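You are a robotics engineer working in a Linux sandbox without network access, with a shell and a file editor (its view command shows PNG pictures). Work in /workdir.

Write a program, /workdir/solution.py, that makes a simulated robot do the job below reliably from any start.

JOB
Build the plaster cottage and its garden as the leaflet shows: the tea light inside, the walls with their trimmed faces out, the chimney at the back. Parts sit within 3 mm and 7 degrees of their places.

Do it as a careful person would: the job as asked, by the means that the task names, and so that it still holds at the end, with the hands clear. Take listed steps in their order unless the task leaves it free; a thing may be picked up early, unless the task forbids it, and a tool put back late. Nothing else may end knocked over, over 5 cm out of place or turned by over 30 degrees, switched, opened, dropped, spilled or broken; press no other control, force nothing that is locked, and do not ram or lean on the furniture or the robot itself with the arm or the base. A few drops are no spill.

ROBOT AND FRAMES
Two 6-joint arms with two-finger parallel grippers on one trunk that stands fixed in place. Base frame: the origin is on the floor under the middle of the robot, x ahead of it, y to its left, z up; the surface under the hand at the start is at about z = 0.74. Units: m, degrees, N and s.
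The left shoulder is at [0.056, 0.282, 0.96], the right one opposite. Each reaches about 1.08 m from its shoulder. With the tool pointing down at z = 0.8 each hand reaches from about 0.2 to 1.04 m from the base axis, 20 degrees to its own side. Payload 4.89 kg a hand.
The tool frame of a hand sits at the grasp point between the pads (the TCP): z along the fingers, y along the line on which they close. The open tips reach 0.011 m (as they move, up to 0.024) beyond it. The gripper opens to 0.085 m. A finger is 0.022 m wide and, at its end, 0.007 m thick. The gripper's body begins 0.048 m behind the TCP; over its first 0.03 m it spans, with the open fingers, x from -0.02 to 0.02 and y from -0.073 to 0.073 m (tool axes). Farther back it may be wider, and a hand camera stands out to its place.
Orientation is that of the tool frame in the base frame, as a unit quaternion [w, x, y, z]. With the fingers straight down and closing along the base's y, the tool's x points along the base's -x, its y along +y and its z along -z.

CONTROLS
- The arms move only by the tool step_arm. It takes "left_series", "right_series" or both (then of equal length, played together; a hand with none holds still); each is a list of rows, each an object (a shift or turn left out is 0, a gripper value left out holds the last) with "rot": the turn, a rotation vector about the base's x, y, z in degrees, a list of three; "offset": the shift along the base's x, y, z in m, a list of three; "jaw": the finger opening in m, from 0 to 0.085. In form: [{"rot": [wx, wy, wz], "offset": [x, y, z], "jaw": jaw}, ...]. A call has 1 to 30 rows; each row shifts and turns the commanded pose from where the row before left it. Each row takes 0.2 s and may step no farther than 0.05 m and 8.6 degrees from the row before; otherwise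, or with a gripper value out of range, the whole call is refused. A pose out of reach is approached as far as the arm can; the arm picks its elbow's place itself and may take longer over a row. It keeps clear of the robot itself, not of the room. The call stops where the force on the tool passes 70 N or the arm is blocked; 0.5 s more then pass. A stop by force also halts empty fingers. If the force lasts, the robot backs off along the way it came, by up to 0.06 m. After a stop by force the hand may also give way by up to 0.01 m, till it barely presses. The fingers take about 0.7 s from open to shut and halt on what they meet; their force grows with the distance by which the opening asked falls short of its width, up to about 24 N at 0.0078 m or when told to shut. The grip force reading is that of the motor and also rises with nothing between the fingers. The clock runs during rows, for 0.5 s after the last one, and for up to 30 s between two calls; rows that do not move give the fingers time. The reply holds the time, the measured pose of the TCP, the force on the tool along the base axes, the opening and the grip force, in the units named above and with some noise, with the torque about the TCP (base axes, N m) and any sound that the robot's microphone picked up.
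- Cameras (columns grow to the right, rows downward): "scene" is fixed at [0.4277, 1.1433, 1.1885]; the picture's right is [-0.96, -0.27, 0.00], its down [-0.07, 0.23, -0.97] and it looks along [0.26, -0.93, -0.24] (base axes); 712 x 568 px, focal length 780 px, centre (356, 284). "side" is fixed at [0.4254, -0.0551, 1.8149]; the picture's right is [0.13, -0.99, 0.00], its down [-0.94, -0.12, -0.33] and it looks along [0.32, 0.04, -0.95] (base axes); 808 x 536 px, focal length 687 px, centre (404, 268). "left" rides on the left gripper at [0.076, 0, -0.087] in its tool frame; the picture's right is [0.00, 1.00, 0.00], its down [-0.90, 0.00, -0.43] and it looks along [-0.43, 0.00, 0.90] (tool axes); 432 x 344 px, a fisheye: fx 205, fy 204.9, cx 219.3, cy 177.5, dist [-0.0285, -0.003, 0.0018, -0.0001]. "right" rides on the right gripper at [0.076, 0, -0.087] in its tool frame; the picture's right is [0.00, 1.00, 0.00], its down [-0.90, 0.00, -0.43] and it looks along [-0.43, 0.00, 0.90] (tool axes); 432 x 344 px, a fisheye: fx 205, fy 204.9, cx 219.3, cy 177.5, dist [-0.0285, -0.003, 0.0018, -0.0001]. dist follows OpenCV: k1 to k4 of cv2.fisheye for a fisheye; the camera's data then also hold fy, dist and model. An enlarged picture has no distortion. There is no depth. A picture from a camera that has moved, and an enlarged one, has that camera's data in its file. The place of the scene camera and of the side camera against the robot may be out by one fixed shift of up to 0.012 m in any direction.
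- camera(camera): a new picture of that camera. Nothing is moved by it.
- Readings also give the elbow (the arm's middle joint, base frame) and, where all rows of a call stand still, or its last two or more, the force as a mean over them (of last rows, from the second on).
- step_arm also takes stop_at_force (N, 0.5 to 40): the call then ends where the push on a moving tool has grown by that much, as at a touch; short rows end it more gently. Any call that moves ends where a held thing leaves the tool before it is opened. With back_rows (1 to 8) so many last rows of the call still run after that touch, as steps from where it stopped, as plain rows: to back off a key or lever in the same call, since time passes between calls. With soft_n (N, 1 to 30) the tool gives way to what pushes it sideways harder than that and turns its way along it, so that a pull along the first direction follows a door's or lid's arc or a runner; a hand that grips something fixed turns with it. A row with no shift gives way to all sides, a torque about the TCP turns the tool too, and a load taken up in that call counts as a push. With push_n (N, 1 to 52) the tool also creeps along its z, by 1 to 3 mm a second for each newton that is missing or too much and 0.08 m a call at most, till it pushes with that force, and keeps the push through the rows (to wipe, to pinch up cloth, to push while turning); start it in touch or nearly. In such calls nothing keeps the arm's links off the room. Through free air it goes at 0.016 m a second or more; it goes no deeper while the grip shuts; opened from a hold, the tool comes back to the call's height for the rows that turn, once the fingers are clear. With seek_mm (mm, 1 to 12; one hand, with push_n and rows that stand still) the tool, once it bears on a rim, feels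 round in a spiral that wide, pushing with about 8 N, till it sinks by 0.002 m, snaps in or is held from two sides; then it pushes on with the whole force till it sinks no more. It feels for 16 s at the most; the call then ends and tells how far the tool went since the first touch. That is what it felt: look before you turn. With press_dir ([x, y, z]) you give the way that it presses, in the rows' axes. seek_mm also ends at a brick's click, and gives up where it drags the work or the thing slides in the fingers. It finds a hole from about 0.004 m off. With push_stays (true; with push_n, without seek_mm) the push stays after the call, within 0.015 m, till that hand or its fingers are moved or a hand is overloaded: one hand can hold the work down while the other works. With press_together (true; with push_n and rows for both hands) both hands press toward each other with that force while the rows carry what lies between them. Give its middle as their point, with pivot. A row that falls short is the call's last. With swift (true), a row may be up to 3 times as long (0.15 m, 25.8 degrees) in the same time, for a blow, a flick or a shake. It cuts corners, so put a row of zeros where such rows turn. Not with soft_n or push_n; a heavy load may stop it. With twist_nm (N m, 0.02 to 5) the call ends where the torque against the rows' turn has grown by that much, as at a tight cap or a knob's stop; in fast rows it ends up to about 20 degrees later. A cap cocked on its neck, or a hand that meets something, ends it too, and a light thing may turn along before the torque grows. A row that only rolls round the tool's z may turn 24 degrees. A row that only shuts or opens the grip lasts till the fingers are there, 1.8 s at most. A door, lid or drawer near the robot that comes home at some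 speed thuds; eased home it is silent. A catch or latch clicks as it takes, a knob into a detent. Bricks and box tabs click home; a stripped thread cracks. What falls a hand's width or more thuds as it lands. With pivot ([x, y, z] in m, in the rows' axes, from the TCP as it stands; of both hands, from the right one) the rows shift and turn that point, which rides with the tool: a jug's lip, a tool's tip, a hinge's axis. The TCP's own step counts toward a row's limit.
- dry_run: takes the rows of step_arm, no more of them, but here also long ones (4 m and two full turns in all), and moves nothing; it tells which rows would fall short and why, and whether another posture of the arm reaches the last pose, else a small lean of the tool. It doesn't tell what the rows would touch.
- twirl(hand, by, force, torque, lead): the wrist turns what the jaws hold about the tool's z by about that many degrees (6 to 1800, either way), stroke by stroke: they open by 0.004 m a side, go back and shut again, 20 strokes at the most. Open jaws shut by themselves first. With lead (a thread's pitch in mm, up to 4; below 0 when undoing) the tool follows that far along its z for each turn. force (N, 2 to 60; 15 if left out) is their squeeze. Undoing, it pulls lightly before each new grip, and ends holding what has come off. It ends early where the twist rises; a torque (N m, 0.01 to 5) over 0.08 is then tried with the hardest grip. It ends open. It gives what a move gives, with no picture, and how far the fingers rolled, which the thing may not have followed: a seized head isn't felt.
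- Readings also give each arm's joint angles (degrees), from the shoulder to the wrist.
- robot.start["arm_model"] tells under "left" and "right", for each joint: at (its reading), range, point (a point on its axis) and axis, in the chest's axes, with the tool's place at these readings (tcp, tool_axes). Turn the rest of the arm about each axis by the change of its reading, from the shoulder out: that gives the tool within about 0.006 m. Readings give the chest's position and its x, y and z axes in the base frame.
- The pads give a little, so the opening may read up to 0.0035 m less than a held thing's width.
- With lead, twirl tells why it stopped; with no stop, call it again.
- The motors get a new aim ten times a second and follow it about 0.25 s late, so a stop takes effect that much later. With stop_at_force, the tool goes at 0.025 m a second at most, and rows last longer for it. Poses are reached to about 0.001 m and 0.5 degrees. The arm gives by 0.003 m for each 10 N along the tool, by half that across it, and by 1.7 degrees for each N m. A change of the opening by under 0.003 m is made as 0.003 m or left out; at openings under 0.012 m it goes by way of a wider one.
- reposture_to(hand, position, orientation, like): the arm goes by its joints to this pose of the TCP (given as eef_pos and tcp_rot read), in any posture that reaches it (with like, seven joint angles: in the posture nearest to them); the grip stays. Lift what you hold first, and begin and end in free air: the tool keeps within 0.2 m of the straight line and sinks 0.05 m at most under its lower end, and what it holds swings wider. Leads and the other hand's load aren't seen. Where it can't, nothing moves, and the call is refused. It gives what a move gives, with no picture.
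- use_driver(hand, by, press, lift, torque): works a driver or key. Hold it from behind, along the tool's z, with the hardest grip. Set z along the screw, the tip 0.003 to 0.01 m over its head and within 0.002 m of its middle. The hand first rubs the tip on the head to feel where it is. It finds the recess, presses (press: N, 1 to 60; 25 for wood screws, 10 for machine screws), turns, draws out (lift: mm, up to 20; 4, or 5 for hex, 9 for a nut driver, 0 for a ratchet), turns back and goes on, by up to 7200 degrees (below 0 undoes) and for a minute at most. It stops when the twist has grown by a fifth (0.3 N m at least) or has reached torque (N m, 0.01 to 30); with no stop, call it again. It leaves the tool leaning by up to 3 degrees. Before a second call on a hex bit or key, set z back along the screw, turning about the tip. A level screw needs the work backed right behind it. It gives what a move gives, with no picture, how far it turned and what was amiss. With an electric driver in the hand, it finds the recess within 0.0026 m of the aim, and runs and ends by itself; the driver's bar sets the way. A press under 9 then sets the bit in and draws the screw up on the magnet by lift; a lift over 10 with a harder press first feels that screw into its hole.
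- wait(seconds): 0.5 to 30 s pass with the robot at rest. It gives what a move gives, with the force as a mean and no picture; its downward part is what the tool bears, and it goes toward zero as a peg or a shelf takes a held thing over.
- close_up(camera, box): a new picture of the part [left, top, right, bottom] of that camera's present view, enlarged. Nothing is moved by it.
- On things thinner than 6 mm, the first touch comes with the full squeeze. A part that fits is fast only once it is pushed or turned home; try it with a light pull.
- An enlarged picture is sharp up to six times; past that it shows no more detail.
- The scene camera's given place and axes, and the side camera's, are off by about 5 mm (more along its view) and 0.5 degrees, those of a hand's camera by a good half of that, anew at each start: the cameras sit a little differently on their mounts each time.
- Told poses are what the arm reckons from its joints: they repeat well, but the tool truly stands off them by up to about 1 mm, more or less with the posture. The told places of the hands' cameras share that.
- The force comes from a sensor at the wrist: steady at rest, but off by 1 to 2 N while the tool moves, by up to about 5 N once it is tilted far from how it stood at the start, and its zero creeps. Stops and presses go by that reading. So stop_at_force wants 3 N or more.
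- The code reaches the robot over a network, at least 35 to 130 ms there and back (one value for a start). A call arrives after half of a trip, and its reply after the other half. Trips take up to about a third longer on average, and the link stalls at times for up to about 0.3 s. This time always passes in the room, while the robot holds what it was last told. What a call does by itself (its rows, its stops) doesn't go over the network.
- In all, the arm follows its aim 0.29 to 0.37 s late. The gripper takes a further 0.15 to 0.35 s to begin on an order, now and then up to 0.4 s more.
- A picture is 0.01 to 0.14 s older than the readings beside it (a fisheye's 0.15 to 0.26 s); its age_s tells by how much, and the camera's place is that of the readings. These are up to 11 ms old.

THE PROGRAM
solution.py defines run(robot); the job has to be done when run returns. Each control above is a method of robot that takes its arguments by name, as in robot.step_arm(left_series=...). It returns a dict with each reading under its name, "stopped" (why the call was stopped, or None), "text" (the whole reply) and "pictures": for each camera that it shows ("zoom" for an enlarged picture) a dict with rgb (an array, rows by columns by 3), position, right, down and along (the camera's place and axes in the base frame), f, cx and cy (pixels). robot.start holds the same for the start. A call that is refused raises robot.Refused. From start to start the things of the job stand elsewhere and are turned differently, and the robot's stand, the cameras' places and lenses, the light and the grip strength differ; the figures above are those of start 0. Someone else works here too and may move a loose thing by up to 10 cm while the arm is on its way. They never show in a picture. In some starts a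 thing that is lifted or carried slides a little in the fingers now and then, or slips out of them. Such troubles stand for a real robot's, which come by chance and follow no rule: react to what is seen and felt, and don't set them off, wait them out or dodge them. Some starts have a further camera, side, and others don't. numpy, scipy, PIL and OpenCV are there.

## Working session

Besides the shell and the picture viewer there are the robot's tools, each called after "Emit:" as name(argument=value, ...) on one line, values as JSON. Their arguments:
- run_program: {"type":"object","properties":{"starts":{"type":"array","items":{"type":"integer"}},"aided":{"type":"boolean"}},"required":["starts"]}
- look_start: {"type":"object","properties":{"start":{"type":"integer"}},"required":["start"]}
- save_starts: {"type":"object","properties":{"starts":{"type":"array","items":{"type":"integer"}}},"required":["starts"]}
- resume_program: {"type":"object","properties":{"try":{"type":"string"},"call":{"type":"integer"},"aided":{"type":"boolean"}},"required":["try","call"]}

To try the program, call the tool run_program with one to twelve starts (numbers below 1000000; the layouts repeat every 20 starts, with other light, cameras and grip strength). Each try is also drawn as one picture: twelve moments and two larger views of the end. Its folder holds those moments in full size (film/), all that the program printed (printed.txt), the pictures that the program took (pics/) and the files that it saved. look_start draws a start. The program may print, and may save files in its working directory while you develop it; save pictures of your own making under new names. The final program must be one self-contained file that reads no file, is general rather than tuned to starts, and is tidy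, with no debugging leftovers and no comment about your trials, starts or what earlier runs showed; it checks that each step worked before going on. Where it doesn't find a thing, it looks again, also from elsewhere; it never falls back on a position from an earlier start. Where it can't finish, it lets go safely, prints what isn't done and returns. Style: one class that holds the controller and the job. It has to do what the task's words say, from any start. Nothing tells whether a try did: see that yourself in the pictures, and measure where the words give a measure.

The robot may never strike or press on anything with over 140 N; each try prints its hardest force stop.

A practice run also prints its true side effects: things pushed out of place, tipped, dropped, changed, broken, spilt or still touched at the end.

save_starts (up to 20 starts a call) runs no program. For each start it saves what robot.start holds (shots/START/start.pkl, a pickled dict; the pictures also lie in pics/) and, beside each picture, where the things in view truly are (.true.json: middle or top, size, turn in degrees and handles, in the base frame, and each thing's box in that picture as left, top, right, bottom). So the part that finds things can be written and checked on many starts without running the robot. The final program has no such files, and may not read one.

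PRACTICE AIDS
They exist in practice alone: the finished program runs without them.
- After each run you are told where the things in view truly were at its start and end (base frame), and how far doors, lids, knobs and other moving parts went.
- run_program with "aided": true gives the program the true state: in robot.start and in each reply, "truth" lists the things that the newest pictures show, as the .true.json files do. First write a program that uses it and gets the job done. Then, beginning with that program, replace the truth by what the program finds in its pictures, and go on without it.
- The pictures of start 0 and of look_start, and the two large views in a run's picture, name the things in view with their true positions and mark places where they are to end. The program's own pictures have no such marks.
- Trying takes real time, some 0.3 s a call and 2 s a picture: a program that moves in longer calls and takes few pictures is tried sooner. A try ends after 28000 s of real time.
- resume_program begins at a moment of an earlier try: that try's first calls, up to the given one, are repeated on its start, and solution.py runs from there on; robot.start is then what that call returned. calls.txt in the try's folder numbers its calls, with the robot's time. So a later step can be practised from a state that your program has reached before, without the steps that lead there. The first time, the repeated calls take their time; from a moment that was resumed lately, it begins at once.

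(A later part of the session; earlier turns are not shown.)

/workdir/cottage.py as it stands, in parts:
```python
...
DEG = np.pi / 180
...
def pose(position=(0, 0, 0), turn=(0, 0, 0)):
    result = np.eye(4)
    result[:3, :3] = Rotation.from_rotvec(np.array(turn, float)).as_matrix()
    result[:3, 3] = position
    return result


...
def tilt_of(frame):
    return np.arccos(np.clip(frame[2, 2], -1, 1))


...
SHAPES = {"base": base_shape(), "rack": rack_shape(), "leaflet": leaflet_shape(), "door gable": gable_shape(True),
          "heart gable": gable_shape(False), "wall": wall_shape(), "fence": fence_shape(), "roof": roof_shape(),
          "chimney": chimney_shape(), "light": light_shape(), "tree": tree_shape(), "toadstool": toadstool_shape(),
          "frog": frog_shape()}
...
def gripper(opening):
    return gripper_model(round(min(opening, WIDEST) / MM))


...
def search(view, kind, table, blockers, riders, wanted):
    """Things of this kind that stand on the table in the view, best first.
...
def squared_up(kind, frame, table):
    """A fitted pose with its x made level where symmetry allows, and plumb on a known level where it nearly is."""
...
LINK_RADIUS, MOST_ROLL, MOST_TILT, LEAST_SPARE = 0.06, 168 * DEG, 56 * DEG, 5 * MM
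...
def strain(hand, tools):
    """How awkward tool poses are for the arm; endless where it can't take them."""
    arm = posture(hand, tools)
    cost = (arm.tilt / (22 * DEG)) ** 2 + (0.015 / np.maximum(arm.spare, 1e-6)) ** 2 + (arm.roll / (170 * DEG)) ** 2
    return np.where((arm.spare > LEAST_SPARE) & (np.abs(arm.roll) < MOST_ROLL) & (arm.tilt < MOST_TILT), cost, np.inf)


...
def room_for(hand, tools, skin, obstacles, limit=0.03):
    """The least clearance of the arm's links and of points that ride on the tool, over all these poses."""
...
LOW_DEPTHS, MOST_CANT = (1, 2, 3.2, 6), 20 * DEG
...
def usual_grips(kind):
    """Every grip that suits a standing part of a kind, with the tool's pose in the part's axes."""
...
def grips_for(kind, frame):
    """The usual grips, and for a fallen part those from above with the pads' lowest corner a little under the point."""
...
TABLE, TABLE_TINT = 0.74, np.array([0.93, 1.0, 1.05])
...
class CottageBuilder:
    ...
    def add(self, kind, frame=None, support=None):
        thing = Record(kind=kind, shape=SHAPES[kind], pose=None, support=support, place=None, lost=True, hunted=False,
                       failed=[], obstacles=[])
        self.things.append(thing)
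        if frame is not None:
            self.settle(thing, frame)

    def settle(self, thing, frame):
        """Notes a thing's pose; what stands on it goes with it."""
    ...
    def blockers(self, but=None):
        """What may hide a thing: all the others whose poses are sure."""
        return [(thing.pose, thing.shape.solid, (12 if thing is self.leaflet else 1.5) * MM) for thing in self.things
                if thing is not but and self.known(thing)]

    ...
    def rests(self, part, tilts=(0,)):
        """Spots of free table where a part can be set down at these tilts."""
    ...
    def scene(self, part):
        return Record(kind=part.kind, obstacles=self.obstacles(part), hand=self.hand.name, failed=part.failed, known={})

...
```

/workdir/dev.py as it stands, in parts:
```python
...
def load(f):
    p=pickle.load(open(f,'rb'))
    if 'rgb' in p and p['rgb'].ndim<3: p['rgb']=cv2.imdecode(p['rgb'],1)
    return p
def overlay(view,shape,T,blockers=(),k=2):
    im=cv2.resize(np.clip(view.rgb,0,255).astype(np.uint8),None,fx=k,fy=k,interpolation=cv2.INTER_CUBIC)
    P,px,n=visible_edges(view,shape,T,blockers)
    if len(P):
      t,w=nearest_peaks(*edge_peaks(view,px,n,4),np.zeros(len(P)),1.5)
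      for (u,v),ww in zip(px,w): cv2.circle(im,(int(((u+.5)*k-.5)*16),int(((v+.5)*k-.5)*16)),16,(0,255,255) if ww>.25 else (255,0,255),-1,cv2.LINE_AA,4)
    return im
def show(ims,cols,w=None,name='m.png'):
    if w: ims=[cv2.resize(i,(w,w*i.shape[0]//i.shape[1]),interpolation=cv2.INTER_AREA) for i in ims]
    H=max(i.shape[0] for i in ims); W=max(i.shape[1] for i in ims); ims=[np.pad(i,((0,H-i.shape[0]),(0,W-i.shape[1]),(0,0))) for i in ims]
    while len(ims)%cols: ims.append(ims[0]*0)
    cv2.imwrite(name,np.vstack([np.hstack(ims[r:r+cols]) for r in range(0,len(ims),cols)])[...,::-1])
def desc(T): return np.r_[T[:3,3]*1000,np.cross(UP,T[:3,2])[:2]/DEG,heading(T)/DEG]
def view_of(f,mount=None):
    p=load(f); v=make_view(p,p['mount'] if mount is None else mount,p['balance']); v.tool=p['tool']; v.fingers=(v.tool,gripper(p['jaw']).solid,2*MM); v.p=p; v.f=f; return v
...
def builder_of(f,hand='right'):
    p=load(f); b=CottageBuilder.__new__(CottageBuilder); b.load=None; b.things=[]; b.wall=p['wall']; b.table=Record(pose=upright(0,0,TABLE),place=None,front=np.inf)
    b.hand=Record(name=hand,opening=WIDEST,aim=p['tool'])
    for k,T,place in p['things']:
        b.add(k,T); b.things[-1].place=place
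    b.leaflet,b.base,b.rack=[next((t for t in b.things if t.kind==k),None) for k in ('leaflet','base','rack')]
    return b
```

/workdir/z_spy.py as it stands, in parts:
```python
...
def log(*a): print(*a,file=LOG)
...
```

Emit:
run_program(starts=[150,141,142,143,144,146,147,149,152,154], aided=true)

```text
start 150: the program ran to its end; ended at 860 s after 473 calls; force stops 0; side effects: none; picture: runs/054_start150/film.png
truly, at the start (base frame, m): garden base middle [0.834, -0.211, 0.748], turned -90.0 degrees; door gable middle [0.9, 0.146, 0.797], turned -104.0 degrees; heart gable middle [0.873, 0.038, 0.797], turned -104.0 degrees; window wall middle [0.837, 0.162, 0.776], turned -104.0 degrees; picket fence middle [0.774, 0.178, 0.768], turned -104.0 degrees; window wall middle [0.81, 0.054, 0.776], turned -104.0 degrees; picket fence middle [0.747, 0.07, 0.768], turned -104.0 degrees; cottage roof middle [0.7, -0.41, 0.78], turned -2.0 degrees; chimney middle [0.844, -0.403, 0.754], turned -58.0 degrees; battery tea light middle [0.649, -0.261, 0.758], turned 170.0 degrees; garden tree middle [0.74, -0.544, 0.772], turned -69.0 degrees; garden tree middle [0.624, -0.535, 0.772], turned -122.0 degrees; toadstool middle [0.638, 0.058, 0.758], turned 94.0 degrees; pond frog middle [0.581, -0.271, 0.746], turned 95.0 degrees; gift bow cast middle [0.677, 0.371, 0.746], turned -75.0 degrees; panel rack middle [0.824, 0.108, 0.748], turned -104.0 degrees
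truly, at the end (base frame, m): garden base middle [0.834, -0.211, 0.748], turned -90.0 degrees; door gable middle [0.821, -0.211, 0.797], turned -90.0 degrees; heart gable middle [0.902, -0.212, 0.797], turned 90.0 degrees; window wall middle [0.862, -0.246, 0.776], turned 0.0 degrees; picket fence middle [0.774, 0.178, 0.768], turned -104.0 degrees; window wall middle [0.862, -0.176, 0.776], turned 180.0 degrees; picket fence middle [0.747, 0.07, 0.768], turned -104.0 degrees; cottage roof middle [0.862, -0.211, 0.834], turned -90.0 degrees; chimney middle [0.895, -0.211, 0.878], turned -90.0 degrees; battery tea light middle [0.862, -0.211, 0.765], turned 170.0 degrees; garden tree middle [0.886, -0.298, 0.78], turned 21.0 degrees; garden tree middle [0.886, -0.125, 0.78], turned -32.0 degrees; toadstool middle [0.81, -0.141, 0.767], turned -22.0 degrees; pond frog middle [0.815, -0.29, 0.758], turned -92.0 degrees; mini sanding block middle [0.61, 0.59, 0.748], turned -78.0 degrees
tea light: the light isn't where it was
back gable: the base isn't where it was
right wall: The truth value of an array with more than one element is ambiguous. Use a.any() or a.all()
roof: the roof isn't where it was
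roof: the roof isn't where it was
chimney: the chimney isn't where it was
left tree: the tree isn't where it was
right tree: the tree isn't where it was
frog: the frog isn't where it was
toadstool: the toadstool isn't where it was
toadstool: the toadstool isn't where it was
toadstool: no toadstool can be reached
toadstool: no toadstool can be reached
toadstool: no toadstool can be reached
toadstool: no toadstool can be reached
toadstool: no toadstool can be reached
Not done: toadstool, left fence, right fence

start 141: the program ran to its end; ended at 761 s after 454 calls; force stops 0; side effects: none; picture: runs/054_start141/film.png
truly, at the start (base frame, m): garden base middle [0.868, -0.186, 0.748], turned 96.0 degrees; door gable middle [0.892, 0.119, 0.797], turned -95.0 degrees; heart gable middle [0.882, 0.007, 0.797], turned -95.0 degrees; window wall middle [0.827, 0.124, 0.776], turned -95.0 degrees; picket fence middle [0.762, 0.13, 0.768], turned -95.0 degrees; window wall middle [0.817, 0.013, 0.776], turned -95.0 degrees; picket fence middle [0.752, 0.019, 0.768], turned -95.0 degrees; cottage roof middle [0.876, -0.421, 0.78], turned 4.0 degrees; chimney middle [0.946, -0.525, 0.754], turned -87.0 degrees; battery tea light middle [0.712, -0.134, 0.758], turned -131.0 degrees; garden tree middle [0.734, -0.359, 0.772], turned -173.0 degrees; garden tree middle [0.763, -0.523, 0.772], turned 166.0 degrees; toadstool middle [0.682, -0.063, 0.758], turned -173.0 degrees; pond frog middle [0.725, -0.292, 0.746], turned 75.0 degrees; gift bow cast middle [0.727, 0.371, 0.746], turned -75.0 degrees; panel rack middle [0.822, 0.069, 0.748], turned -95.0 degrees
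truly, at the end (base frame, m): garden base middle [0.868, -0.186, 0.748], turned 96.0 degrees; door gable middle [0.881, -0.185, 0.797], turned 96.0 degrees; heart gable middle [0.8, -0.193, 0.797], turned -84.0 degrees; window wall middle [0.836, -0.155, 0.776], turned -174.0 degrees; picket fence middle [0.933, -0.127, 0.768], turned 96.0 degrees; window wall middle [0.843, -0.224, 0.776], turned 6.0 degrees; picket fence middle [0.943, -0.231, 0.768], turned 96.0 degrees; cottage roof middle [0.841, -0.189, 0.834], turned 96.0 degrees; chimney middle [0.808, -0.192, 0.878], turned -84.0 degrees; battery tea light middle [0.84, -0.189, 0.765], turned -141.0 degrees; garden tree middle [0.826, -0.277, 0.78], turned -93.0 degrees; garden tree middle [0.808, -0.106, 0.78], turned 112.0 degrees; toadstool middle [0.898, -0.265, 0.766], turned -91.0 degrees; pond frog middle [0.88, -0.107, 0.758], turned 94.0 degrees
tea light: the light isn't where it was
right wall: The truth value of an array with more than one element is ambiguous. Use a.any() or a.all()
roof: the roof isn't where it was
chimney: the chimney isn't where it was
left tree: the tree isn't where it was
right tree: the tree isn't where it was
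frog: The truth value of an array with more than one element is ambiguous. Use a.any() or a.all()
frog: the frog isn't where it was
toadstool: the toadstool isn't where it was
The cottage and its garden are built.

start 142: the program ran to its end; ended at 805 s after 454 calls; force stops 0; side effects: none; picture: runs/054_start142/film.png
truly, at the start (base frame, m): garden base middle [0.756, -0.179, 0.748], turned -76.0 degrees; door gable middle [0.722, 0.157, 0.797], turned -80.0 degrees; heart gable middle [0.741, 0.047, 0.797], turned -80.0 degrees; window wall middle [0.658, 0.146, 0.776], turned -80.0 degrees; picket fence middle [0.594, 0.135, 0.768], turned -80.0 degrees; window wall middle [0.677, 0.036, 0.776], turned -80.0 degrees; picket fence middle [0.613, 0.024, 0.768], turned -80.0 degrees; cottage roof middle [0.687, -0.58, 0.78], turned 108.0 degrees; chimney middle [0.82, -0.482, 0.754], turned 11.0 degrees; battery tea light middle [0.595, -0.108, 0.758], turned -57.0 degrees; garden tree middle [0.886, -0.52, 0.772], turned 89.0 degrees; garden tree middle [0.939, -0.513, 0.772], turned 78.0 degrees; toadstool middle [0.894, -0.449, 0.758], turned -104.0 degrees; pond frog middle [0.598, -0.22, 0.746], turned -32.0 degrees; panel rack middle [0.668, 0.091, 0.748], turned -80.0 degrees; gift bow cast middle [0.677, 0.371, 0.746], turned -75.0 degrees
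truly, at the end (base frame, m): garden base middle [0.756, -0.178, 0.748], turned -79.0 degrees; door gable middle [0.744, -0.18, 0.797], turned -79.0 degrees; heart gable middle [0.823, -0.165, 0.797], turned 101.0 degrees; window wall middle [0.777, -0.138, 0.776], turned -169.0 degrees; picket fence middle [0.678, -0.141, 0.768], turned -79.0 degrees; window wall middle [0.79, -0.207, 0.776], turned 11.0 degrees; picket fence middle [0.697, -0.242, 0.768], turned -79.0 degrees; cottage roof middle [0.783, -0.172, 0.834], turned -79.0 degrees; chimney middle [0.816, -0.165, 0.878], turned 11.0 degrees; battery tea light middle [0.783, -0.172, 0.765], turned -61.0 degrees; garden tree middle [0.824, -0.252, 0.78], turned 52.0 degrees; garden tree middle [0.791, -0.083, 0.78], turned 17.0 degrees; toadstool middle [0.718, -0.103, 0.766], turned 180.0 degrees; pond frog middle [0.753, -0.258, 0.758], turned -81.0 degrees; mini sanding block middle [0.61, 0.59, 0.748], turned -78.0 degrees
tea light: the light isn't where it was
roof: the roof isn't where it was
chimney: the chimney isn't where it was
left tree: the tree isn't where it was
right tree: the tree isn't where it was
frog: the frog isn't where it was
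toadstool: The truth value of an array with more than one element is ambiguous. Use a.any() or a.all()
toadstool: the toadstool isn't where it was
right fence: The truth value of an array with more than one element is ambiguous. Use a.any() or a.all()
The cottage and its garden are built.

start 143: the program ran to its end; ended at 785 s after 438 calls; force stops 0; side effects: none; picture: runs/054_start143/film.png
truly, at the start (base frame, m): garden base middle [0.764, -0.179, 0.748], turned 88.0 degrees; door gable middle [0.74, 0.182, 0.797], turned -108.0 degrees; heart gable middle [0.706, 0.075, 0.797], turned -108.0 degrees; window wall middle [0.678, 0.202, 0.776], turned -108.0 degrees; picket fence middle [0.616, 0.222, 0.768], turned -108.0 degrees; window wall middle [0.644, 0.095, 0.776], turned -108.0 degrees; picket fence middle [0.582, 0.115, 0.768], turned -108.0 degrees; cottage roof middle [0.778, -0.434, 0.78], turned -62.0 degrees; chimney middle [0.947, -0.576, 0.754], turned 87.0 degrees; battery tea light middle [0.584, -0.174, 0.758], turned 173.0 degrees; garden tree middle [0.584, -0.436, 0.772], turned -5.0 degrees; garden tree middle [0.657, -0.544, 0.772], turned 121.0 degrees; toadstool middle [0.54, -0.38, 0.758], turned -143.0 degrees; pond frog middle [0.626, -0.043, 0.746], turned 62.0 degrees; panel rack middle [0.661, 0.149, 0.748], turned -108.0 degrees
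truly, at the end (base frame, m): garden base middle [0.765, -0.178, 0.748], turned 88.0 degrees; door gable middle [0.777, -0.179, 0.797], turned 88.0 degrees; heart gable middle [0.697, -0.176, 0.797], turned -92.0 degrees; window wall middle [0.738, -0.142, 0.776], turned 177.0 degrees; picket fence middle [0.836, -0.128, 0.768], turned 87.0 degrees; window wall middle [0.736, -0.212, 0.776], turned -3.0 degrees; picket fence middle [0.832, -0.232, 0.768], turned 89.0 degrees; cottage roof middle [0.736, -0.177, 0.834], turned 88.0 degrees; chimney middle [0.702, -0.176, 0.878], turned 88.0 degrees; battery tea light middle [0.736, -0.177, 0.765], turned 171.0 degrees; garden tree middle [0.709, -0.262, 0.78], turned 82.0 degrees; garden tree middle [0.716, -0.09, 0.78], turned 74.0 degrees; toadstool middle [0.783, -0.259, 0.766], turned -41.0 degrees; pond frog middle [0.786, -0.1, 0.758], turned 87.0 degrees; mini sanding block middle [0.56, 0.64, 0.748], turned -78.0 degrees; gift butterfly cast middle [0.627, 0.51, 0.746], turned -110.0 degrees
tea light: the light isn't where it was
left wall: The truth value of an array with more than one element is ambiguous. Use a.any() or a.all()
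roof: the roof isn't where it was
chimney: the chimney isn't where it was
left tree: the tree isn't where it was
left tree: the tree isn't where it was
frog: the frog isn't where it was
toadstool: the toadstool isn't where it was
left fence: The truth value of an array with more than one element is ambiguous. Use a.any() or a.all()
The cottage and its garden are built.

start 144: the program ran to its end; ended at 903 s after 535 calls; force stops 0; side effects: none; picture: runs/054_start144/film.png
truly, at the start (base frame, m): garden base middle [0.836, -0.141, 0.748], turned -93.0 degrees; door gable middle [0.879, 0.207, 0.797], turned -105.0 degrees; heart gable middle [0.849, 0.099, 0.797], turned -105.0 degrees; window wall middle [0.816, 0.224, 0.776], turned -105.0 degrees; picket fence middle [0.753, 0.242, 0.768], turned -105.0 degrees; window wall middle [0.786, 0.116, 0.776], turned -105.0 degrees; picket fence middle [0.724, 0.134, 0.768], turned -105.0 degrees; cottage roof middle [0.749, -0.543, 0.78], turned 109.0 degrees; chimney middle [0.869, -0.319, 0.754], turned -176.0 degrees; battery tea light middle [0.651, 0.068, 0.758], turned -4.0 degrees; garden tree middle [0.68, -0.043, 0.772], turned -15.0 degrees; garden tree middle [0.811, -0.336, 0.772], turned 23.0 degrees; toadstool middle [0.68, -0.301, 0.758], turned -163.0 degrees; pond frog middle [0.856, -0.403, 0.746], turned 93.0 degrees; gift bow cast middle [0.677, 0.421, 0.746], turned -75.0 degrees; panel rack middle [0.801, 0.17, 0.748], turned -105.0 degrees
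truly, at the end (base frame, m): garden base middle [0.836, -0.141, 0.748], turned -93.0 degrees; door gable middle [0.823, -0.14, 0.797], turned -92.0 degrees; heart gable middle [0.903, -0.143, 0.798], turned 87.0 degrees; window wall middle [0.862, -0.177, 0.776], turned -2.0 degrees; picket fence middle [0.763, -0.19, 0.768], turned -93.0 degrees; window wall middle [0.865, -0.107, 0.776], turned 178.0 degrees; picket fence middle [0.768, -0.086, 0.768], turned -93.0 degrees; cottage roof middle [0.863, -0.141, 0.835], turned -92.0 degrees; chimney middle [0.896, -0.143, 0.879], turned 177.0 degrees; battery tea light middle [0.863, -0.142, 0.765], turned -22.0 degrees; garden tree middle [0.892, -0.056, 0.78], turned 23.0 degrees; garden tree middle [0.884, -0.228, 0.78], turned 95.0 degrees; toadstool middle [0.817, -0.059, 0.766], turned 104.0 degrees; pond frog middle [0.812, -0.216, 0.758], turned -95.0 degrees; mini sanding block middle [0.61, 0.64, 0.748], turned -78.0 degrees
tea light: the light isn't where it was
left wall: The truth value of an array with more than one element is ambiguous. Use a.any() or a.all()
roof: The truth value of an array with more than one element is ambiguous. Use a.any() or a.all()
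roof: the roof isn't where it was
chimney: the chimney isn't where it was
left tree: the tree isn't where it was
left tree: the tree isn't where it was
left tree: the tree isn't where it was
frog: the frog isn't where it was
toadstool: the toadstool isn't where it was
The cottage and its garden are built.

start 146: the program ran to its end; ended at 724 s after 427 calls; force stops 0; side effects: none; picture: runs/054_start146/film.png
truly, at the start (base frame, m): garden base middle [0.725, -0.013, 0.748], turned -2.0 degrees; door gable middle [0.86, 0.31, 0.797], turned -96.0 degrees; heart gable middle [0.848, 0.199, 0.797], turned -96.0 degrees; window wall middle [0.795, 0.317, 0.776], turned -96.0 degrees; picket fence middle [0.73, 0.324, 0.768], turned -96.0 degrees; window wall middle [0.783, 0.206, 0.776], turned -96.0 degrees; picket fence middle [0.718, 0.213, 0.768], turned -96.0 degrees; cottage roof middle [0.717, -0.272, 0.78], turned -132.0 degrees; chimney middle [0.805, -0.154, 0.754], turned 63.0 degrees; battery tea light middle [0.564, 0.094, 0.758], turned 42.0 degrees; garden tree middle [0.536, -0.331, 0.772], turned 139.0 degrees; garden tree middle [0.592, -0.482, 0.772], turned 83.0 degrees; toadstool middle [0.608, 0.19, 0.758], turned -73.0 degrees; pond frog middle [0.574, -0.154, 0.746], turned 106.0 degrees; gift bow cast middle [0.627, 0.521, 0.746], turned -75.0 degrees; gift heart cast middle [0.711, 0.523, 0.746], turned -50.0 degrees
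truly, at the end (base frame, m): garden base middle [0.725, -0.013, 0.748], turned -2.0 degrees; door gable middle [0.725, -0.025, 0.797], turned -2.0 degrees; heart gable middle [0.727, 0.055, 0.797], turned 178.0 degrees; window wall middle [0.761, 0.014, 0.776], turned 88.0 degrees; picket fence middle [0.774, -0.085, 0.768], turned -1.0 degrees; window wall middle [0.691, 0.016, 0.776], turned -92.0 degrees; picket fence middle [0.671, -0.081, 0.768], turned -2.0 degrees; cottage roof middle [0.726, 0.015, 0.835], turned -2.0 degrees; chimney middle [0.728, 0.05, 0.879], turned 88.0 degrees; battery tea light middle [0.726, 0.015, 0.765], turned 41.0 degrees; garden tree middle [0.641, 0.041, 0.78], turned 137.0 degrees; garden tree middle [0.813, 0.036, 0.78], turned 127.0 degrees; toadstool middle [0.644, -0.032, 0.766], turned -60.0 degrees; pond frog middle [0.802, -0.034, 0.758], turned -4.0 degrees; gift bow cast middle [0.627, 0.521, 0.746], turned -75.0 degrees; gift butterfly cast middle [0.627, 0.61, 0.746], turned -110.0 degrees
tea light: the light isn't where it was
right wall: The truth value of an array with more than one element is ambiguous. Use a.any() or a.all()
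roof: the roof isn't where it was
chimney: the chimney isn't where it was
left tree: the tree isn't where it was
right tree: the tree isn't where it was
frog: the frog isn't where it was
toadstool: The truth value of an array with more than one element is ambiguous. Use a.any() or a.all()
toadstool: the toadstool isn't where it was
The cottage and its garden are built.

start 147: the program ran to its end; ended at 761 s after 468 calls; force stops 0; side effects: none; picture: runs/054_start147/film.png
truly, at the start (base frame, m): garden base middle [0.794, -0.128, 0.748], turned -83.0 degrees; door gable middle [0.863, 0.281, 0.797], turned -86.0 degrees; heart gable middle [0.871, 0.17, 0.797], turned -86.0 degrees; window wall middle [0.799, 0.277, 0.776], turned -86.0 degrees; picket fence middle [0.734, 0.272, 0.768], turned -86.0 degrees; window wall middle [0.806, 0.165, 0.776], turned -86.0 degrees; picket fence middle [0.742, 0.16, 0.768], turned -86.0 degrees; cottage roof middle [0.836, -0.545, 0.78], turned 93.0 degrees; chimney middle [0.857, -0.397, 0.754], turned 24.0 degrees; battery tea light middle [0.573, 0.051, 0.758], turned -57.0 degrees; garden tree middle [0.85, -0.286, 0.772], turned 87.0 degrees; garden tree middle [0.724, -0.425, 0.772], turned 149.0 degrees; toadstool middle [0.652, -0.098, 0.758], turned 113.0 degrees; pond frog middle [0.646, -0.341, 0.746], turned -159.0 degrees; panel rack middle [0.803, 0.221, 0.748], turned -86.0 degrees; gift bow cast middle [0.677, 0.471, 0.746], turned -75.0 degrees
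truly, at the end (base frame, m): garden base middle [0.794, -0.128, 0.748], turned -83.0 degrees; door gable middle [0.781, -0.129, 0.797], turned -83.0 degrees; heart gable middle [0.862, -0.12, 0.797], turned 97.0 degrees; window wall middle [0.817, -0.089, 0.776], turned -172.0 degrees; picket fence middle [0.731, -0.189, 0.768], turned -82.0 degrees; window wall middle [0.826, -0.159, 0.776], turned 8.0 degrees; picket fence middle [0.718, -0.086, 0.768], turned -83.0 degrees; cottage roof middle [0.822, -0.124, 0.835], turned -83.0 degrees; chimney middle [0.856, -0.12, 0.879], turned 7.0 degrees; battery tea light middle [0.821, -0.124, 0.765], turned -79.0 degrees; garden tree middle [0.857, -0.207, 0.78], turned 169.0 degrees; garden tree middle [0.835, -0.037, 0.78], turned -128.0 degrees; toadstool middle [0.762, -0.051, 0.766], turned 15.0 degrees; pond frog middle [0.786, -0.209, 0.758], turned -85.0 degrees
tea light: the light isn't where it was
left wall: The truth value of an array with more than one element is ambiguous. Use a.any() or a.all()
roof: the roof isn't where it was
chimney: the chimney isn't where it was
left tree: The truth value of an array with more than one element is ambiguous. Use a.any() or a.all()
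left tree: the tree isn't where it was
right tree: the tree isn't where it was
frog: the frog isn't where it was
toadstool: the toadstool isn't where it was
The cottage and its garden are built.

start 149: the program ran to its end; ended at 731 s after 454 calls; force stops 0; side effects: none; picture: runs/054_start149/film.png
truly, at the start (base frame, m): garden base middle [0.731, -0.111, 0.748], turned 1.0 degrees; door gable middle [0.777, 0.247, 0.797], turned -95.0 degrees; heart gable middle [0.768, 0.136, 0.797], turned -95.0 degrees; window wall middle [0.712, 0.253, 0.776], turned -95.0 degrees; picket fence middle [0.647, 0.258, 0.768], turned -95.0 degrees; window wall middle [0.703, 0.141, 0.776], turned -95.0 degrees; picket fence middle [0.638, 0.147, 0.768], turned -95.0 degrees; cottage roof middle [0.695, -0.492, 0.78], turned -143.0 degrees; chimney middle [0.887, -0.463, 0.754], turned -172.0 degrees; battery tea light middle [0.548, -0.039, 0.758], turned 23.0 degrees; garden tree middle [0.818, -0.26, 0.772], turned 94.0 degrees; garden tree middle [0.738, -0.283, 0.772], turned -131.0 degrees; toadstool middle [0.563, -0.154, 0.758], turned 103.0 degrees; pond frog middle [0.57, -0.214, 0.746], turned -89.0 degrees; panel rack middle [0.708, 0.197, 0.748], turned -95.0 degrees; gift bow cast middle [0.627, 0.471, 0.746], turned -75.0 degrees
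truly, at the end (base frame, m): garden base middle [0.731, -0.111, 0.748], turned 1.0 degrees; door gable middle [0.73, -0.123, 0.797], turned 1.0 degrees; heart gable middle [0.728, -0.043, 0.797], turned -179.0 degrees; window wall middle [0.764, -0.082, 0.776], turned 91.0 degrees; picket fence middle [0.784, -0.179, 0.768], turned 2.0 degrees; window wall middle [0.695, -0.083, 0.776], turned -89.0 degrees; picket fence middle [0.681, -0.182, 0.768], turned 1.0 degrees; cottage roof middle [0.729, -0.083, 0.834], turned 1.0 degrees; chimney middle [0.728, -0.05, 0.878], turned -179.0 degrees; battery tea light middle [0.729, -0.083, 0.765], turned 9.0 degrees; garden tree middle [0.816, -0.057, 0.78], turned 126.0 degrees; garden tree middle [0.643, -0.061, 0.78], turned -129.0 degrees; toadstool middle [0.652, -0.135, 0.766], turned 90.0 degrees; pond frog middle [0.808, -0.128, 0.758], turned 0.0 degrees; gift bow cast middle [0.627, 0.471, 0.746], turned -75.0 degrees; gift butterfly cast middle [0.627, 0.56, 0.746], turned -110.0 degrees
tea light: the light isn't where it was
tea light: the light isn't where it was
front gable: The truth value of an array with more than one element is ambiguous. Use a.any() or a.all()
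roof: the roof isn't where it was
chimney: the chimney isn't where it was
left tree: the tree isn't where it was
left tree: the tree isn't where it was
frog: the frog isn't where it was
toadstool: the toadstool isn't where it was
left fence: The truth value of an array with more than one element is ambiguous. Use a.any() or a.all()
The cottage and its garden are built.

start 152: the program ran to its end; ended at 802 s after 472 calls; force stops 0; side effects: none; picture: runs/054_start152/film.png
truly, at the start (base frame, m): garden base middle [0.825, -0.122, 0.748], turned -89.0 degrees; door gable middle [0.843, 0.224, 0.797], turned -70.0 degrees; heart gable middle [0.881, 0.118, 0.797], turned -70.0 degrees; window wall middle [0.782, 0.202, 0.776], turned -70.0 degrees; picket fence middle [0.721, 0.18, 0.768], turned -70.0 degrees; window wall middle [0.82, 0.097, 0.776], turned -70.0 degrees; picket fence middle [0.758, 0.075, 0.768], turned -70.0 degrees; cottage roof middle [0.986, -0.615, 0.78], turned 168.0 degrees; chimney middle [0.978, -0.432, 0.754], turned 175.0 degrees; battery tea light middle [0.671, -0.156, 0.758], turned 124.0 degrees; garden tree middle [0.88, -0.303, 0.772], turned -10.0 degrees; garden tree middle [0.901, -0.489, 0.772], turned -160.0 degrees; toadstool middle [0.956, -0.009, 0.758], turned 135.0 degrees; pond frog middle [0.848, -0.405, 0.746], turned 142.0 degrees; gift bow cast middle [0.727, 0.421, 0.746], turned -75.0 degrees; panel rack middle [0.801, 0.149, 0.748], turned -70.0 degrees
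truly, at the end (base frame, m): garden base middle [0.825, -0.122, 0.748], turned -89.0 degrees; door gable middle [0.813, -0.123, 0.797], turned -89.0 degrees; heart gable middle [0.893, -0.121, 0.797], turned 90.0 degrees; window wall middle [0.853, -0.087, 0.776], turned -178.0 degrees; picket fence middle [0.757, -0.176, 0.768], turned -89.0 degrees; window wall middle [0.854, -0.157, 0.776], turned 1.0 degrees; picket fence middle [0.754, -0.072, 0.768], turned -89.0 degrees; cottage roof middle [0.854, -0.122, 0.835], turned -89.0 degrees; chimney middle [0.887, -0.122, 0.879], turned -179.0 degrees; battery tea light middle [0.853, -0.122, 0.765], turned 125.0 degrees; garden tree middle [0.875, -0.036, 0.78], turned 51.0 degrees; garden tree middle [0.879, -0.207, 0.78], turned -69.0 degrees; toadstool middle [0.802, -0.042, 0.766], turned 47.0 degrees; pond frog middle [0.808, -0.2, 0.758], turned -91.0 degrees
tea light: the light isn't where it was
left wall: The truth value of an array with more than one element is ambiguous. Use a.any() or a.all()
roof: The truth value of an array with more than one element is ambiguous. Use a.any() or a.all()
roof: the roof isn't where it was
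chimney: the chimney isn't where it was
left tree: the tree isn't where it was
right tree: the tree isn't where it was
frog: the frog isn't where it was
toadstool: the toadstool isn't where it was
The cottage and its garden are built.

start 154: the program ran to its end; ended at 836 s after 497 calls; force stops 0; side effects: none; picture: runs/054_start154/film.png
truly, at the start (base frame, m): garden base middle [0.856, -0.243, 0.748], turned -86.0 degrees; door gable middle [0.914, 0.096, 0.797], turned -110.0 degrees; heart gable middle [0.875, -0.009, 0.797], turned -110.0 degrees; window wall middle [0.853, 0.119, 0.776], turned -110.0 degrees; picket fence middle [0.792, 0.142, 0.768], turned -110.0 degrees; window wall middle [0.814, 0.014, 0.776], turned -110.0 degrees; picket fence middle [0.753, 0.036, 0.768], turned -110.0 degrees; cottage roof middle [0.854, -0.567, 0.78], turned -180.0 degrees; chimney middle [0.877, -0.722, 0.754], turned -4.0 degrees; battery tea light middle [0.651, -0.265, 0.758], turned 174.0 degrees; garden tree middle [0.943, -0.399, 0.772], turned 79.0 degrees; garden tree middle [1.039, -0.421, 0.772], turned -152.0 degrees; toadstool middle [0.655, -0.4, 0.758], turned 93.0 degrees; pond frog middle [0.674, -0.51, 0.746], turned 148.0 degrees; panel rack middle [0.834, 0.066, 0.748], turned -110.0 degrees; gift bow cast middle [0.727, 0.321, 0.746], turned -75.0 degrees
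truly, at the end (base frame, m): garden base middle [0.856, -0.243, 0.748], turned -86.0 degrees; door gable middle [0.844, -0.244, 0.797], turned -86.0 degrees; heart gable middle [0.925, -0.238, 0.797], turned 94.0 degrees; window wall middle [0.887, -0.276, 0.776], turned 4.0 degrees; picket fence middle [0.791, -0.301, 0.768], turned -86.0 degrees; window wall middle [0.881, -0.207, 0.776], turned -176.0 degrees; picket fence middle [0.783, -0.196, 0.768], turned -86.0 degrees; cottage roof middle [0.885, -0.241, 0.834], turned -86.0 degrees; chimney middle [0.919, -0.238, 0.878], turned 4.0 degrees; battery tea light middle [0.884, -0.24, 0.765], turned 178.0 degrees; garden tree middle [0.901, -0.154, 0.78], turned 8.0 degrees; garden tree middle [0.914, -0.324, 0.78], turned -58.0 degrees; toadstool middle [0.828, -0.165, 0.766], turned 22.0 degrees; pond frog middle [0.842, -0.321, 0.758], turned -88.0 degrees
tea light: the light isn't where it was
front gable: The truth value of an array with more than one element is ambiguous. Use a.any() or a.all()
roof: the roof isn't where it was
chimney: the chimney isn't where it was
left tree: the tree isn't where it was
left tree: the tree isn't where it was
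frog: the frog isn't where it was
toadstool: The truth value of an array with more than one element is ambiguous. Use a.any() or a.all()
toadstool: the toadstool isn't where it was
The cottage and its garden are built.
```

```bash
cd /workdir; grep -n "toadstool" -A0 runs/054_start150/log.txt | head -5; awk '/INJECT moved toadstool/{f=1} f' runs/054_start150/log.txt | cut -c1-220 | head -70; grep -h "RECOVER.*truth" runs/054*/log.txt | wc -l; grep -n " in self\.\| not in \|\.index(\|\.remove(" src/*.py | grep -v "for .* in self" | cut -c1-170
```

```text
1:MOVED [('tea light', 'light'), ('roof', 'roof'), ('chimney', 'chimney'), ('left tree', 'tree'), ('frog', 'frog'), ('toadstool', 'toadstool'), ('back gable', 'base'), ('right wall', 'rack')]
--
13:49s c31 r v13 sighting toadstool 0.64 err [2.5 1.8 0. ] yaw 0.0 tilt 0
--
264:711s c392 r INJECT moved toadstool [-1.3 92.7  0.   0.   0.  -1.6]
711s c392 r INJECT moved toadstool [-1.3 92.7  0.   0.   0.  -1.6]
711s c392 r == PLAN toadstool right  cost 0.7 [  -0.    -0.    40.6   -0.     0.  -150. ] w 32 at [639.2 152.5 740.    0.    0.   -1.6] cpu 0
715s c394 r v120 confirm toadstool FAIL merit 0.00 share 0.00 n 74 d [-0.9 -1.   0. ] err [ 0.4 93.5  0. ] yaw 0.0 tilt 0
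716s c396 r v121 confirm toadstool FAIL merit 0.00 share 0.01 n 83 d [-0. -0.  0.] err [ 1.2 94.5  0. ] yaw 0.0 tilt 0
716s c396 r MISS toadstool inspect 1648
716s c396 r RECOVER NoneType: None
719s c398 r LOCATE toadstool 0.639 0.152
731s c405 l HUNT [122, 123, 124] toadstool merit 0.65 share 0.91 whole 1.00 tilt 0 [638.6  57.6 741.7  -0.4  -0.1   0. ] err [ 0.6 -0.3  1.7] yaw 0.0 tilt 0
731s c405 l == PLAN toadstool right  cost 1.0 [  -0.    -0.    40.6   -0.     0.  -150. ] w 32 at [638.6  57.7 740.    0.    0.    0. ] cpu 0
740s c408 r v125 confirm toadstool  merit 0.88 share 1.00 n 74 d [0.3 0.4 0. ] err [0.9 0.  0. ] yaw 0.0 tilt 0
742s c410 r v126 hover toadstool share 0.70 merit 0.63 n 94 [-1.4 -0.5  0. ] err [0.9 0.  0. ] yaw 0.0 tilt 0
744s c411 r   feel True  [ 0.2  0.2  0.5 -0.2 -0.  -0.1] [0.5 0.7 0.5]
751s c413 r   gripped toadstool [-0.9  0.7 -0.1] gap 31.5 4.5
757s c416 r v127   in hand toadstool centre [-0.  -3.9] foot -0.0 turn 0.0 true [-1.7  0.7 -0.3] tilt 1
757s c416 r v127 confirm base  merit 0.94 share 0.95 n 248 d [-0.7  0.   0.3] err [-1.   0.2 -0.2] yaw -0.1 tilt 0
759s c418 r v128   in hand toadstool centre [ 0. -4.] foot 0.0 turn 0.0 true [-2.1  0.6 -0. ] tilt 1
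759s c418 r v128 confirm base  merit 0.92 share 0.93 n 161 d [-0.2  0.6 -0. ] err [-1.2  0.8 -0.2] yaw -0.1 tilt 0
763s c422 r   line 4 [-0.1 -0.2  0.1] [ 0.1 -0.1 -0.2] spare 116
768s c423 r   feel False load [ 0.3 -0.  14.2 -0.   0.  -0.2] [ 1.2  0.3 -0.5]
773s c424 r   SEEK [ -1.2  -5.3 -18.3]  it sank and bears again, or is held from two sides; the com
780s c428 r v129 confirm base  merit 0.89 share 0.95 n 240 d [ 0.5 -1.2 -0. ] err [-0.7 -0.4 -0.2] yaw -0.1 tilt 0
780s c428 r v129 confirm toadstool FAIL merit 0.03 share 0.09 n 82 d [-0.9  1.1  0. ] err [ 0.6 10.7 -1. ] yaw 0.0 tilt 52
782s c430 r v130 confirm base  merit 0.84 share 0.89 n 202 d [-0.  -0.1 -0. ] err [-0.7 -0.5 -0.2] yaw -0.2 tilt 0
782s c430 r v130 confirm toadstool FAIL merit 0.10 share 0.22 n 74 d [ 1.4 -1.9  0. ] err [ 2.9  7.7 -1. ] yaw -0.0 tilt 52
782s c430 r MISS toadstool inspect 1648
782s c430 r RECOVER NoneType: None
785s c432 r LOCATE toadstool 0.812 -0.131
786s c434 r v131 confirm base  merit 0.85 share 0.91 n 450 d [0.4 0.2 0. ] err [-0.4 -0.3  0.4] yaw -0.2 tilt 0
791s c438 r HUNT [131, 132, 133] toadstool merit 0.58 share 0.91 whole 0.74 tilt 54 [ 812.1 -126.3  755.9   45.6   -6.8   -5.3] err [-0.   0.3 -0.4] yaw 0.0 tilt 52
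791s c438 r MISS toadstool plan 1712
791s c438 r RECOVER NoneType: None
798s c440 r LOCATE toadstool 0.812 -0.126
800s c442 r v134 confirm base  merit 0.83 share 0.91 n 444 d [0.7 0.4 0. ] err [0.3 0.2 0.5] yaw -0.1 tilt 0
806s c446 r HUNT [134, 135, 136] toadstool merit 0.55 share 0.89 whole 0.76 tilt 53 [ 811.6 -126.2  756.    45.6   -5.6   -4.4] err [-0.1  0.5 -0.2] yaw 0.0 tilt 52
806s c446 r MISS toadstool plan 1712
806s c446 r RECOVER NoneType: None
813s c448 r LOCATE toadstool 0.812 -0.126
815s c450 r v137 confirm base  merit 0.85 share 0.92 n 451 d [-0.5 -0.7 -0.1] err [-0.2 -0.6  0.2] yaw -0.2 tilt 0
821s c454 r HUNT [137, 138, 139] toadstool merit 0.57 share 0.90 whole 0.75 tilt 54 [ 812.4 -126.6  756.1   45.7   -7.4   -8.6] err [ 0.1  0.1 -0.3] yaw 0.0 tilt 52
821s c454 r MISS toadstool plan 1712
821s c454 r RECOVER NoneType: None
828s c456 r LOCATE toadstool 0.812 -0.127
830s c458 r v140 confirm base  merit 0.85 share 0.91 n 444 d [0.3 0.  0.1] err [ 0.2 -0.6  0.7] yaw -0.1 tilt 0
836s c462 r HUNT [140, 141, 142] toadstool merit 0.55 share 0.89 whole 0.75 tilt 54 [ 812.8 -126.6  755.5   45.6   -7.6   -9.3] err [ 0.4  0.1 -0.8] yaw 0.0 tilt 52
836s c462 r MISS toadstool plan 1712
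836s c462 r RECOVER NoneType: None
843s c464 r LOCATE toadstool 0.813 -0.127
845s c466 r v143 confirm base  merit 0.84 share 0.91 n 445 d [0.  0.6 0. ] err [ 0.2 -0.   0.5] yaw -0.1 tilt 0
850s c470 r HUNT [143, 144, 145] toadstool merit 0.55 share 0.89 whole 0.76 tilt 53 [ 812.2 -126.7  756.6   45.3   -7.3   -8.3] err [-0.1  0.1  0.4] yaw -0.0 tilt 52
850s c470 r MISS toadstool plan 1712
860s c473 r END
0
src/c_vision.py:69:    if colour not in view.masks:
src/f_plan.py:93:    if key not in scene.known:
src/h_robot.py:225:            self.hand = self.hands[HANDS[1 - HANDS.index(name)]]
src/i_look.py:117:            if wide not in views:
src/j_job.py:287:        roof = names.index("roof")
```

```bash
cd /workdir && grep -h "HUNT" runs/054*/log.txt | sed 's/.*HUNT \[[^]]*\] //' | awk '{print}' | sed 's/share.*whole [0-9.]* //; s/\[ *[0-9][^]]*\] err/err/' | sort | cut -c1-100 | awk '{k=$1; a[k]=a[k] " " $3 "/" $5} END{for(k in a) print k":"a[k]}'; python3 chk.py 054
```

```text
light: 0.38/1 0.41/1 0.42/0 0.44/1 0.44/1 0.46/1 0.49/1 0.53/1 0.53/1 0.53/1 0.60/1
chimney: 0.45/2 0.48/1 0.50/2 0.52/2 0.52/6 0.60/1 0.61/1 0.61/3 0.63/2 0.74/8
frog: 0.58/1 0.64/1 0.68/1 0.68/1 0.68/1 0.72/1 0.72/2 0.75/2 0.76/2 0.79/2
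tree: 0.80/1 0.81/1 0.83/0 0.83/0 0.83/0 0.83/1 0.84/0 0.84/1 0.84/1 0.84/1 0.86/0 0.86/1 0.86/1 0.86/1 0.86/1 0.87/0 0.87/0 0.87/1 0.88/0 0.89/0 0.90/0
roof: 0.53/1 0.54/0 0.56/0 0.59/1 0.61/0 0.62/0 0.64/2 0.65/0 0.67/0 0.74/1 0.74/1
toadstool: 0.49/0 0.51/2 0.55/53 0.55/53 0.55/54 0.57/54 0.58/54 0.60/3 0.61/1 0.62/2 0.64/0 0.65/0 0.73/0 0.78/2 0.78/3
141 | 
142 | 
143 | 
144 | chimney [-1.1 -2.   0.3] 0 t0; frog [-1.8 -0.8 -0.1] -2 t0
146 | 
147 | frog [ 1.4  1.4 -0.1] -2 t0
149 | chimney [-1.9 -1.  -0.7] 0 t0
150 | toadstool [10. -2.  1.] 0 t52; left fence [-229.   -17.     0.4] -14 t0; right fence [-333.   -17.     0.4] -14 t0
152 | 
154 | 
```

```bash
cd /workdir && cat > t69.py <<'E'
import glob,re,collections,numpy as np
F=collections.defaultdict(list); S=collections.defaultdict(list); N=collections.Counter()
for f in sorted(glob.glob('runs/0[3-5]*/log.txt')):
    kind=None
    for l in open(f):
        m=re.search(r'gripped (.+?) (\[.*\]|None) gap ([\d.]+) ([\d.]+)',l)
        if m: kind=m.group(1); g=float(m.group(4)); gap=float(m.group(3)); F[kind].append((gap,g)); N[kind]+=1
        m=re.search(r'SEEK \[([^\]]*)\]',l)
        if m: S[kind].append((f.split('/')[1],g,m.group(1).split()))
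for k,v in F.items():
    v=np.array(v); print(k,len(v),'gap',np.percentile(v[:,0],[5,50,95]),'force',np.percentile(v[:,1],[0,5,25,50,75,100]).round(1),'seeks',len(S[k]))
for k in ('toadstool','tree','light','chimney'):
    print(k); 
    for r,g,d in S[k]: print('  ',r,g,' '.join(d),end=';')
    print()
E
python3 t69.py; grep -l -i "crack\|broken\|spoil" runs/*/printed.txt runs/*/log.txt 2>/dev/null | head
```

```text
light 66 gap [35.1 35.3 35.6] force [ 6.7  7.6  9.4 11.5 14.4 18.6] seeks 5
heart gable 89 gap [ 9.9 10.  10.1] force [ 2.4 16.9 18.  19.6 22.2 25.7] seeks 1
door gable 82 gap [ 9.9 10.  10.1] force [ 2.  15.8 18.6 20.4 21.8 25.6] seeks 0
wall 135 gap [ 9.9 10.  10.1] force [ 2.1 17.6 18.8 19.9 22.1 26.9] seeks 0
roof 58 gap [21.8  22.1  23.25] force [15.2 16.9 18.  18.6 19.5 21.8] seeks 0
chimney 50 gap [24.745 24.8   25.   ] force [ 5.5 16.4 17.2 18.4 19.3 22.4] seeks 17
tree 98 gap [31.9 32.  32.5] force [ 4.7 15.6 17.2 18.  18.9 21. ] seeks 12
frog 52 gap [27.9 28.1 28.1] force [ 5.5 16.6 17.7 18.2 19.  21.2] seeks 0
toadstool 53 gap [31.5 31.7 32. ] force [ 4.5 15.1 17.1 17.9 18.5 20.7] seeks 7
fence 106 gap [7.9  8.   8.35] force [ 5.7 17.6 19.4 22.6 29.  35.2] seeks 33
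toadstool
   032_start128 19.8 -1.2 -0.3 -6.9;   032_start137 20.3 -1.3 0.2 -6.3;   032_start138 18.3 -0.7 0.2 -6.7;   040_start43 17.6 -0.1 0.1 -6.5;   053_start41 20.7 -0.1 -0.1 -6.;   054_start142 17.1 -0.7 -0.5 -7.8;   054_start150 4.5 -1.2 -5.3 -18.3;
tree
   032_start128 16.8 2.7 1.1 -7.8;   032_start130 16.5 -0.1 0.2 -6.8;   032_start134 17.2 -0.7 -0.3 -6.7;   032_start137 20.1 2.1 2.2 -7.;   040_start40 16.8 1.7 5.7 -5.6;   040_start43 17.1 2.9 0.5 -8.3;   040_start52 17.8 3. 1.3 -6.6;   040_start56 21.0 2.4 -1.7 -6.2;   053_start41 20.1 2.4 -0.2 -6.;   053_start54 18.4 2.1 3.2 -6.5;   054_start142 17.7 3.1 1.3 -7.2;   054_start142 17.6 2.9 2.4 -7.3;
light
   030_start126 10.8 -0.7 -2.9 -10.4;   031_start123 15.1 -0.6 -0.3 -8.4;   032_start138 15.0 -0.5 -0.6 -8.;   053_start150 7.9 -0.5 0.6 -9.4;   053_start45 16.4 -0.5 -0.8 -8.2;
chimney
   031_start122 20.3 -0.2 0.5 -7.6;   032_start130 16.8 0.2 -0.2 -9.4;   032_start131 17.2 0. -0.1 -7.6;   032_start134 19.2 -0.1 -0.4 -7.9;   032_start136 19.6 0.1 0.5 -9.1;   032_start137 20.6 0.3 0.2 -8.9;   032_start138 17.4 1.6 0.5 -8.5;   032_start139 17.6 0.3 0.4 -7.4;   040_start47 18.4 -0.4 0. -8.7;   040_start49 18.5 -0.1 -1.2 -9.2;   040_start50 17.1 0.6 -0.3 -8.2;   040_start52 16.6 -0.3 -0.1 -7.4;   040_start54 18.6 -0.1 -0.1 -8.3;   054_start144 18.2 1.2 1.3 0.7;   054_start144 18.2 1.2 0.4 0.1;   054_start144 18.2 0. -0.4 -8.2;   054_start154 17.3 -1.1 -1.2 -9.8;
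```

```bash
cd /workdir && cat > t70.py <<'E'
from dev import *
d='runs/054_start150/'
kind,ns,P=pickle.load(open(d+'h131.pkl','rb'))
views=[view_of(d+'v%03d.pkl'%n) for n in ns]
b=builder_of(d+'v%03d.pkl'%ns[0]); b.table.front=.52
for t in b.things:
    if t.place: t.support=b.base
b.add(kind); part=b.things[-1]; b.settle(part,squared_up(kind,P,TABLE)); print(desc(part.pose),part.pose[:3,:3])
sc=b.scene(part); G=grips_for(kind,part.pose); print(len(G),len(usual_grips(kind)))
ok=[]
for g in G:
    T=part.pose@g.tool
    if abs(T[2,1])<np.sin(MOST_CANT) and T[2,2]<-np.cos(MOST_TILT):
        skin=np.vstack([gripper(g.width).skin,gripper(g.opening).skin])
        ok.append((room_for('right',T,skin,sc.obstacles,.015)*1000,strain('right',T),strain('left',T),T[:3,2],g.handicap,tilt_of(g.tool)/DEG))
ok.sort(key=lambda o:-o[0])
for o in ok[:14]: print('%.1f %.1f %.1f'%o[:3],o[3],'%.1f %.0f'%o[4:])
print(len(b.rests(part)),len(b.rests(part,(76,))))
show([overlay(v,SHAPES[kind],P,b.blockers(part),1) for v in views],3)
E
python3 t70.py
```

```text
[ 812.08 -126.35  755.92   45.59   -6.76   -8.3 ] [[ 0.99  0.08 -0.12]
 [-0.14  0.59 -0.8 ]
 [ 0.    0.8   0.59]]
856 720
-5.2 0.7 1.5 [-0.04 -0.27 -0.96] 2.0 110
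-5.2 1.0 1.3 [-0.04 -0.27 -0.96] 2.0 110
-5.2 1.0 1.3 [-0.04 -0.27 -0.96] 1.0 110
-5.2 0.7 1.5 [-0.04 -0.27 -0.96] 1.0 110
-5.2 1.0 1.3 [-0.04 -0.27 -0.96] 0.6 110
-5.2 0.7 1.5 [-0.04 -0.27 -0.96] 0.6 110
-5.2 0.7 1.5 [-0.04 -0.27 -0.96] 0.3 110
-5.2 1.0 1.3 [-0.04 -0.27 -0.96] 0.3 110
-5.7 0.4 4.9 [-0.02 -0.17 -0.98] 2.0 116
-5.7 0.7 4.7 [-0.02 -0.17 -0.98] 2.0 116
-5.7 0.7 4.6 [-0.02 -0.17 -0.98] 1.0 116
-5.7 0.4 4.9 [-0.02 -0.17 -0.98] 1.0 116
-5.7 0.7 4.5 [-0.02 -0.17 -0.98] 0.6 116
-5.7 0.4 4.7 [-0.02 -0.17 -0.98] 0.6 116
6 72
```

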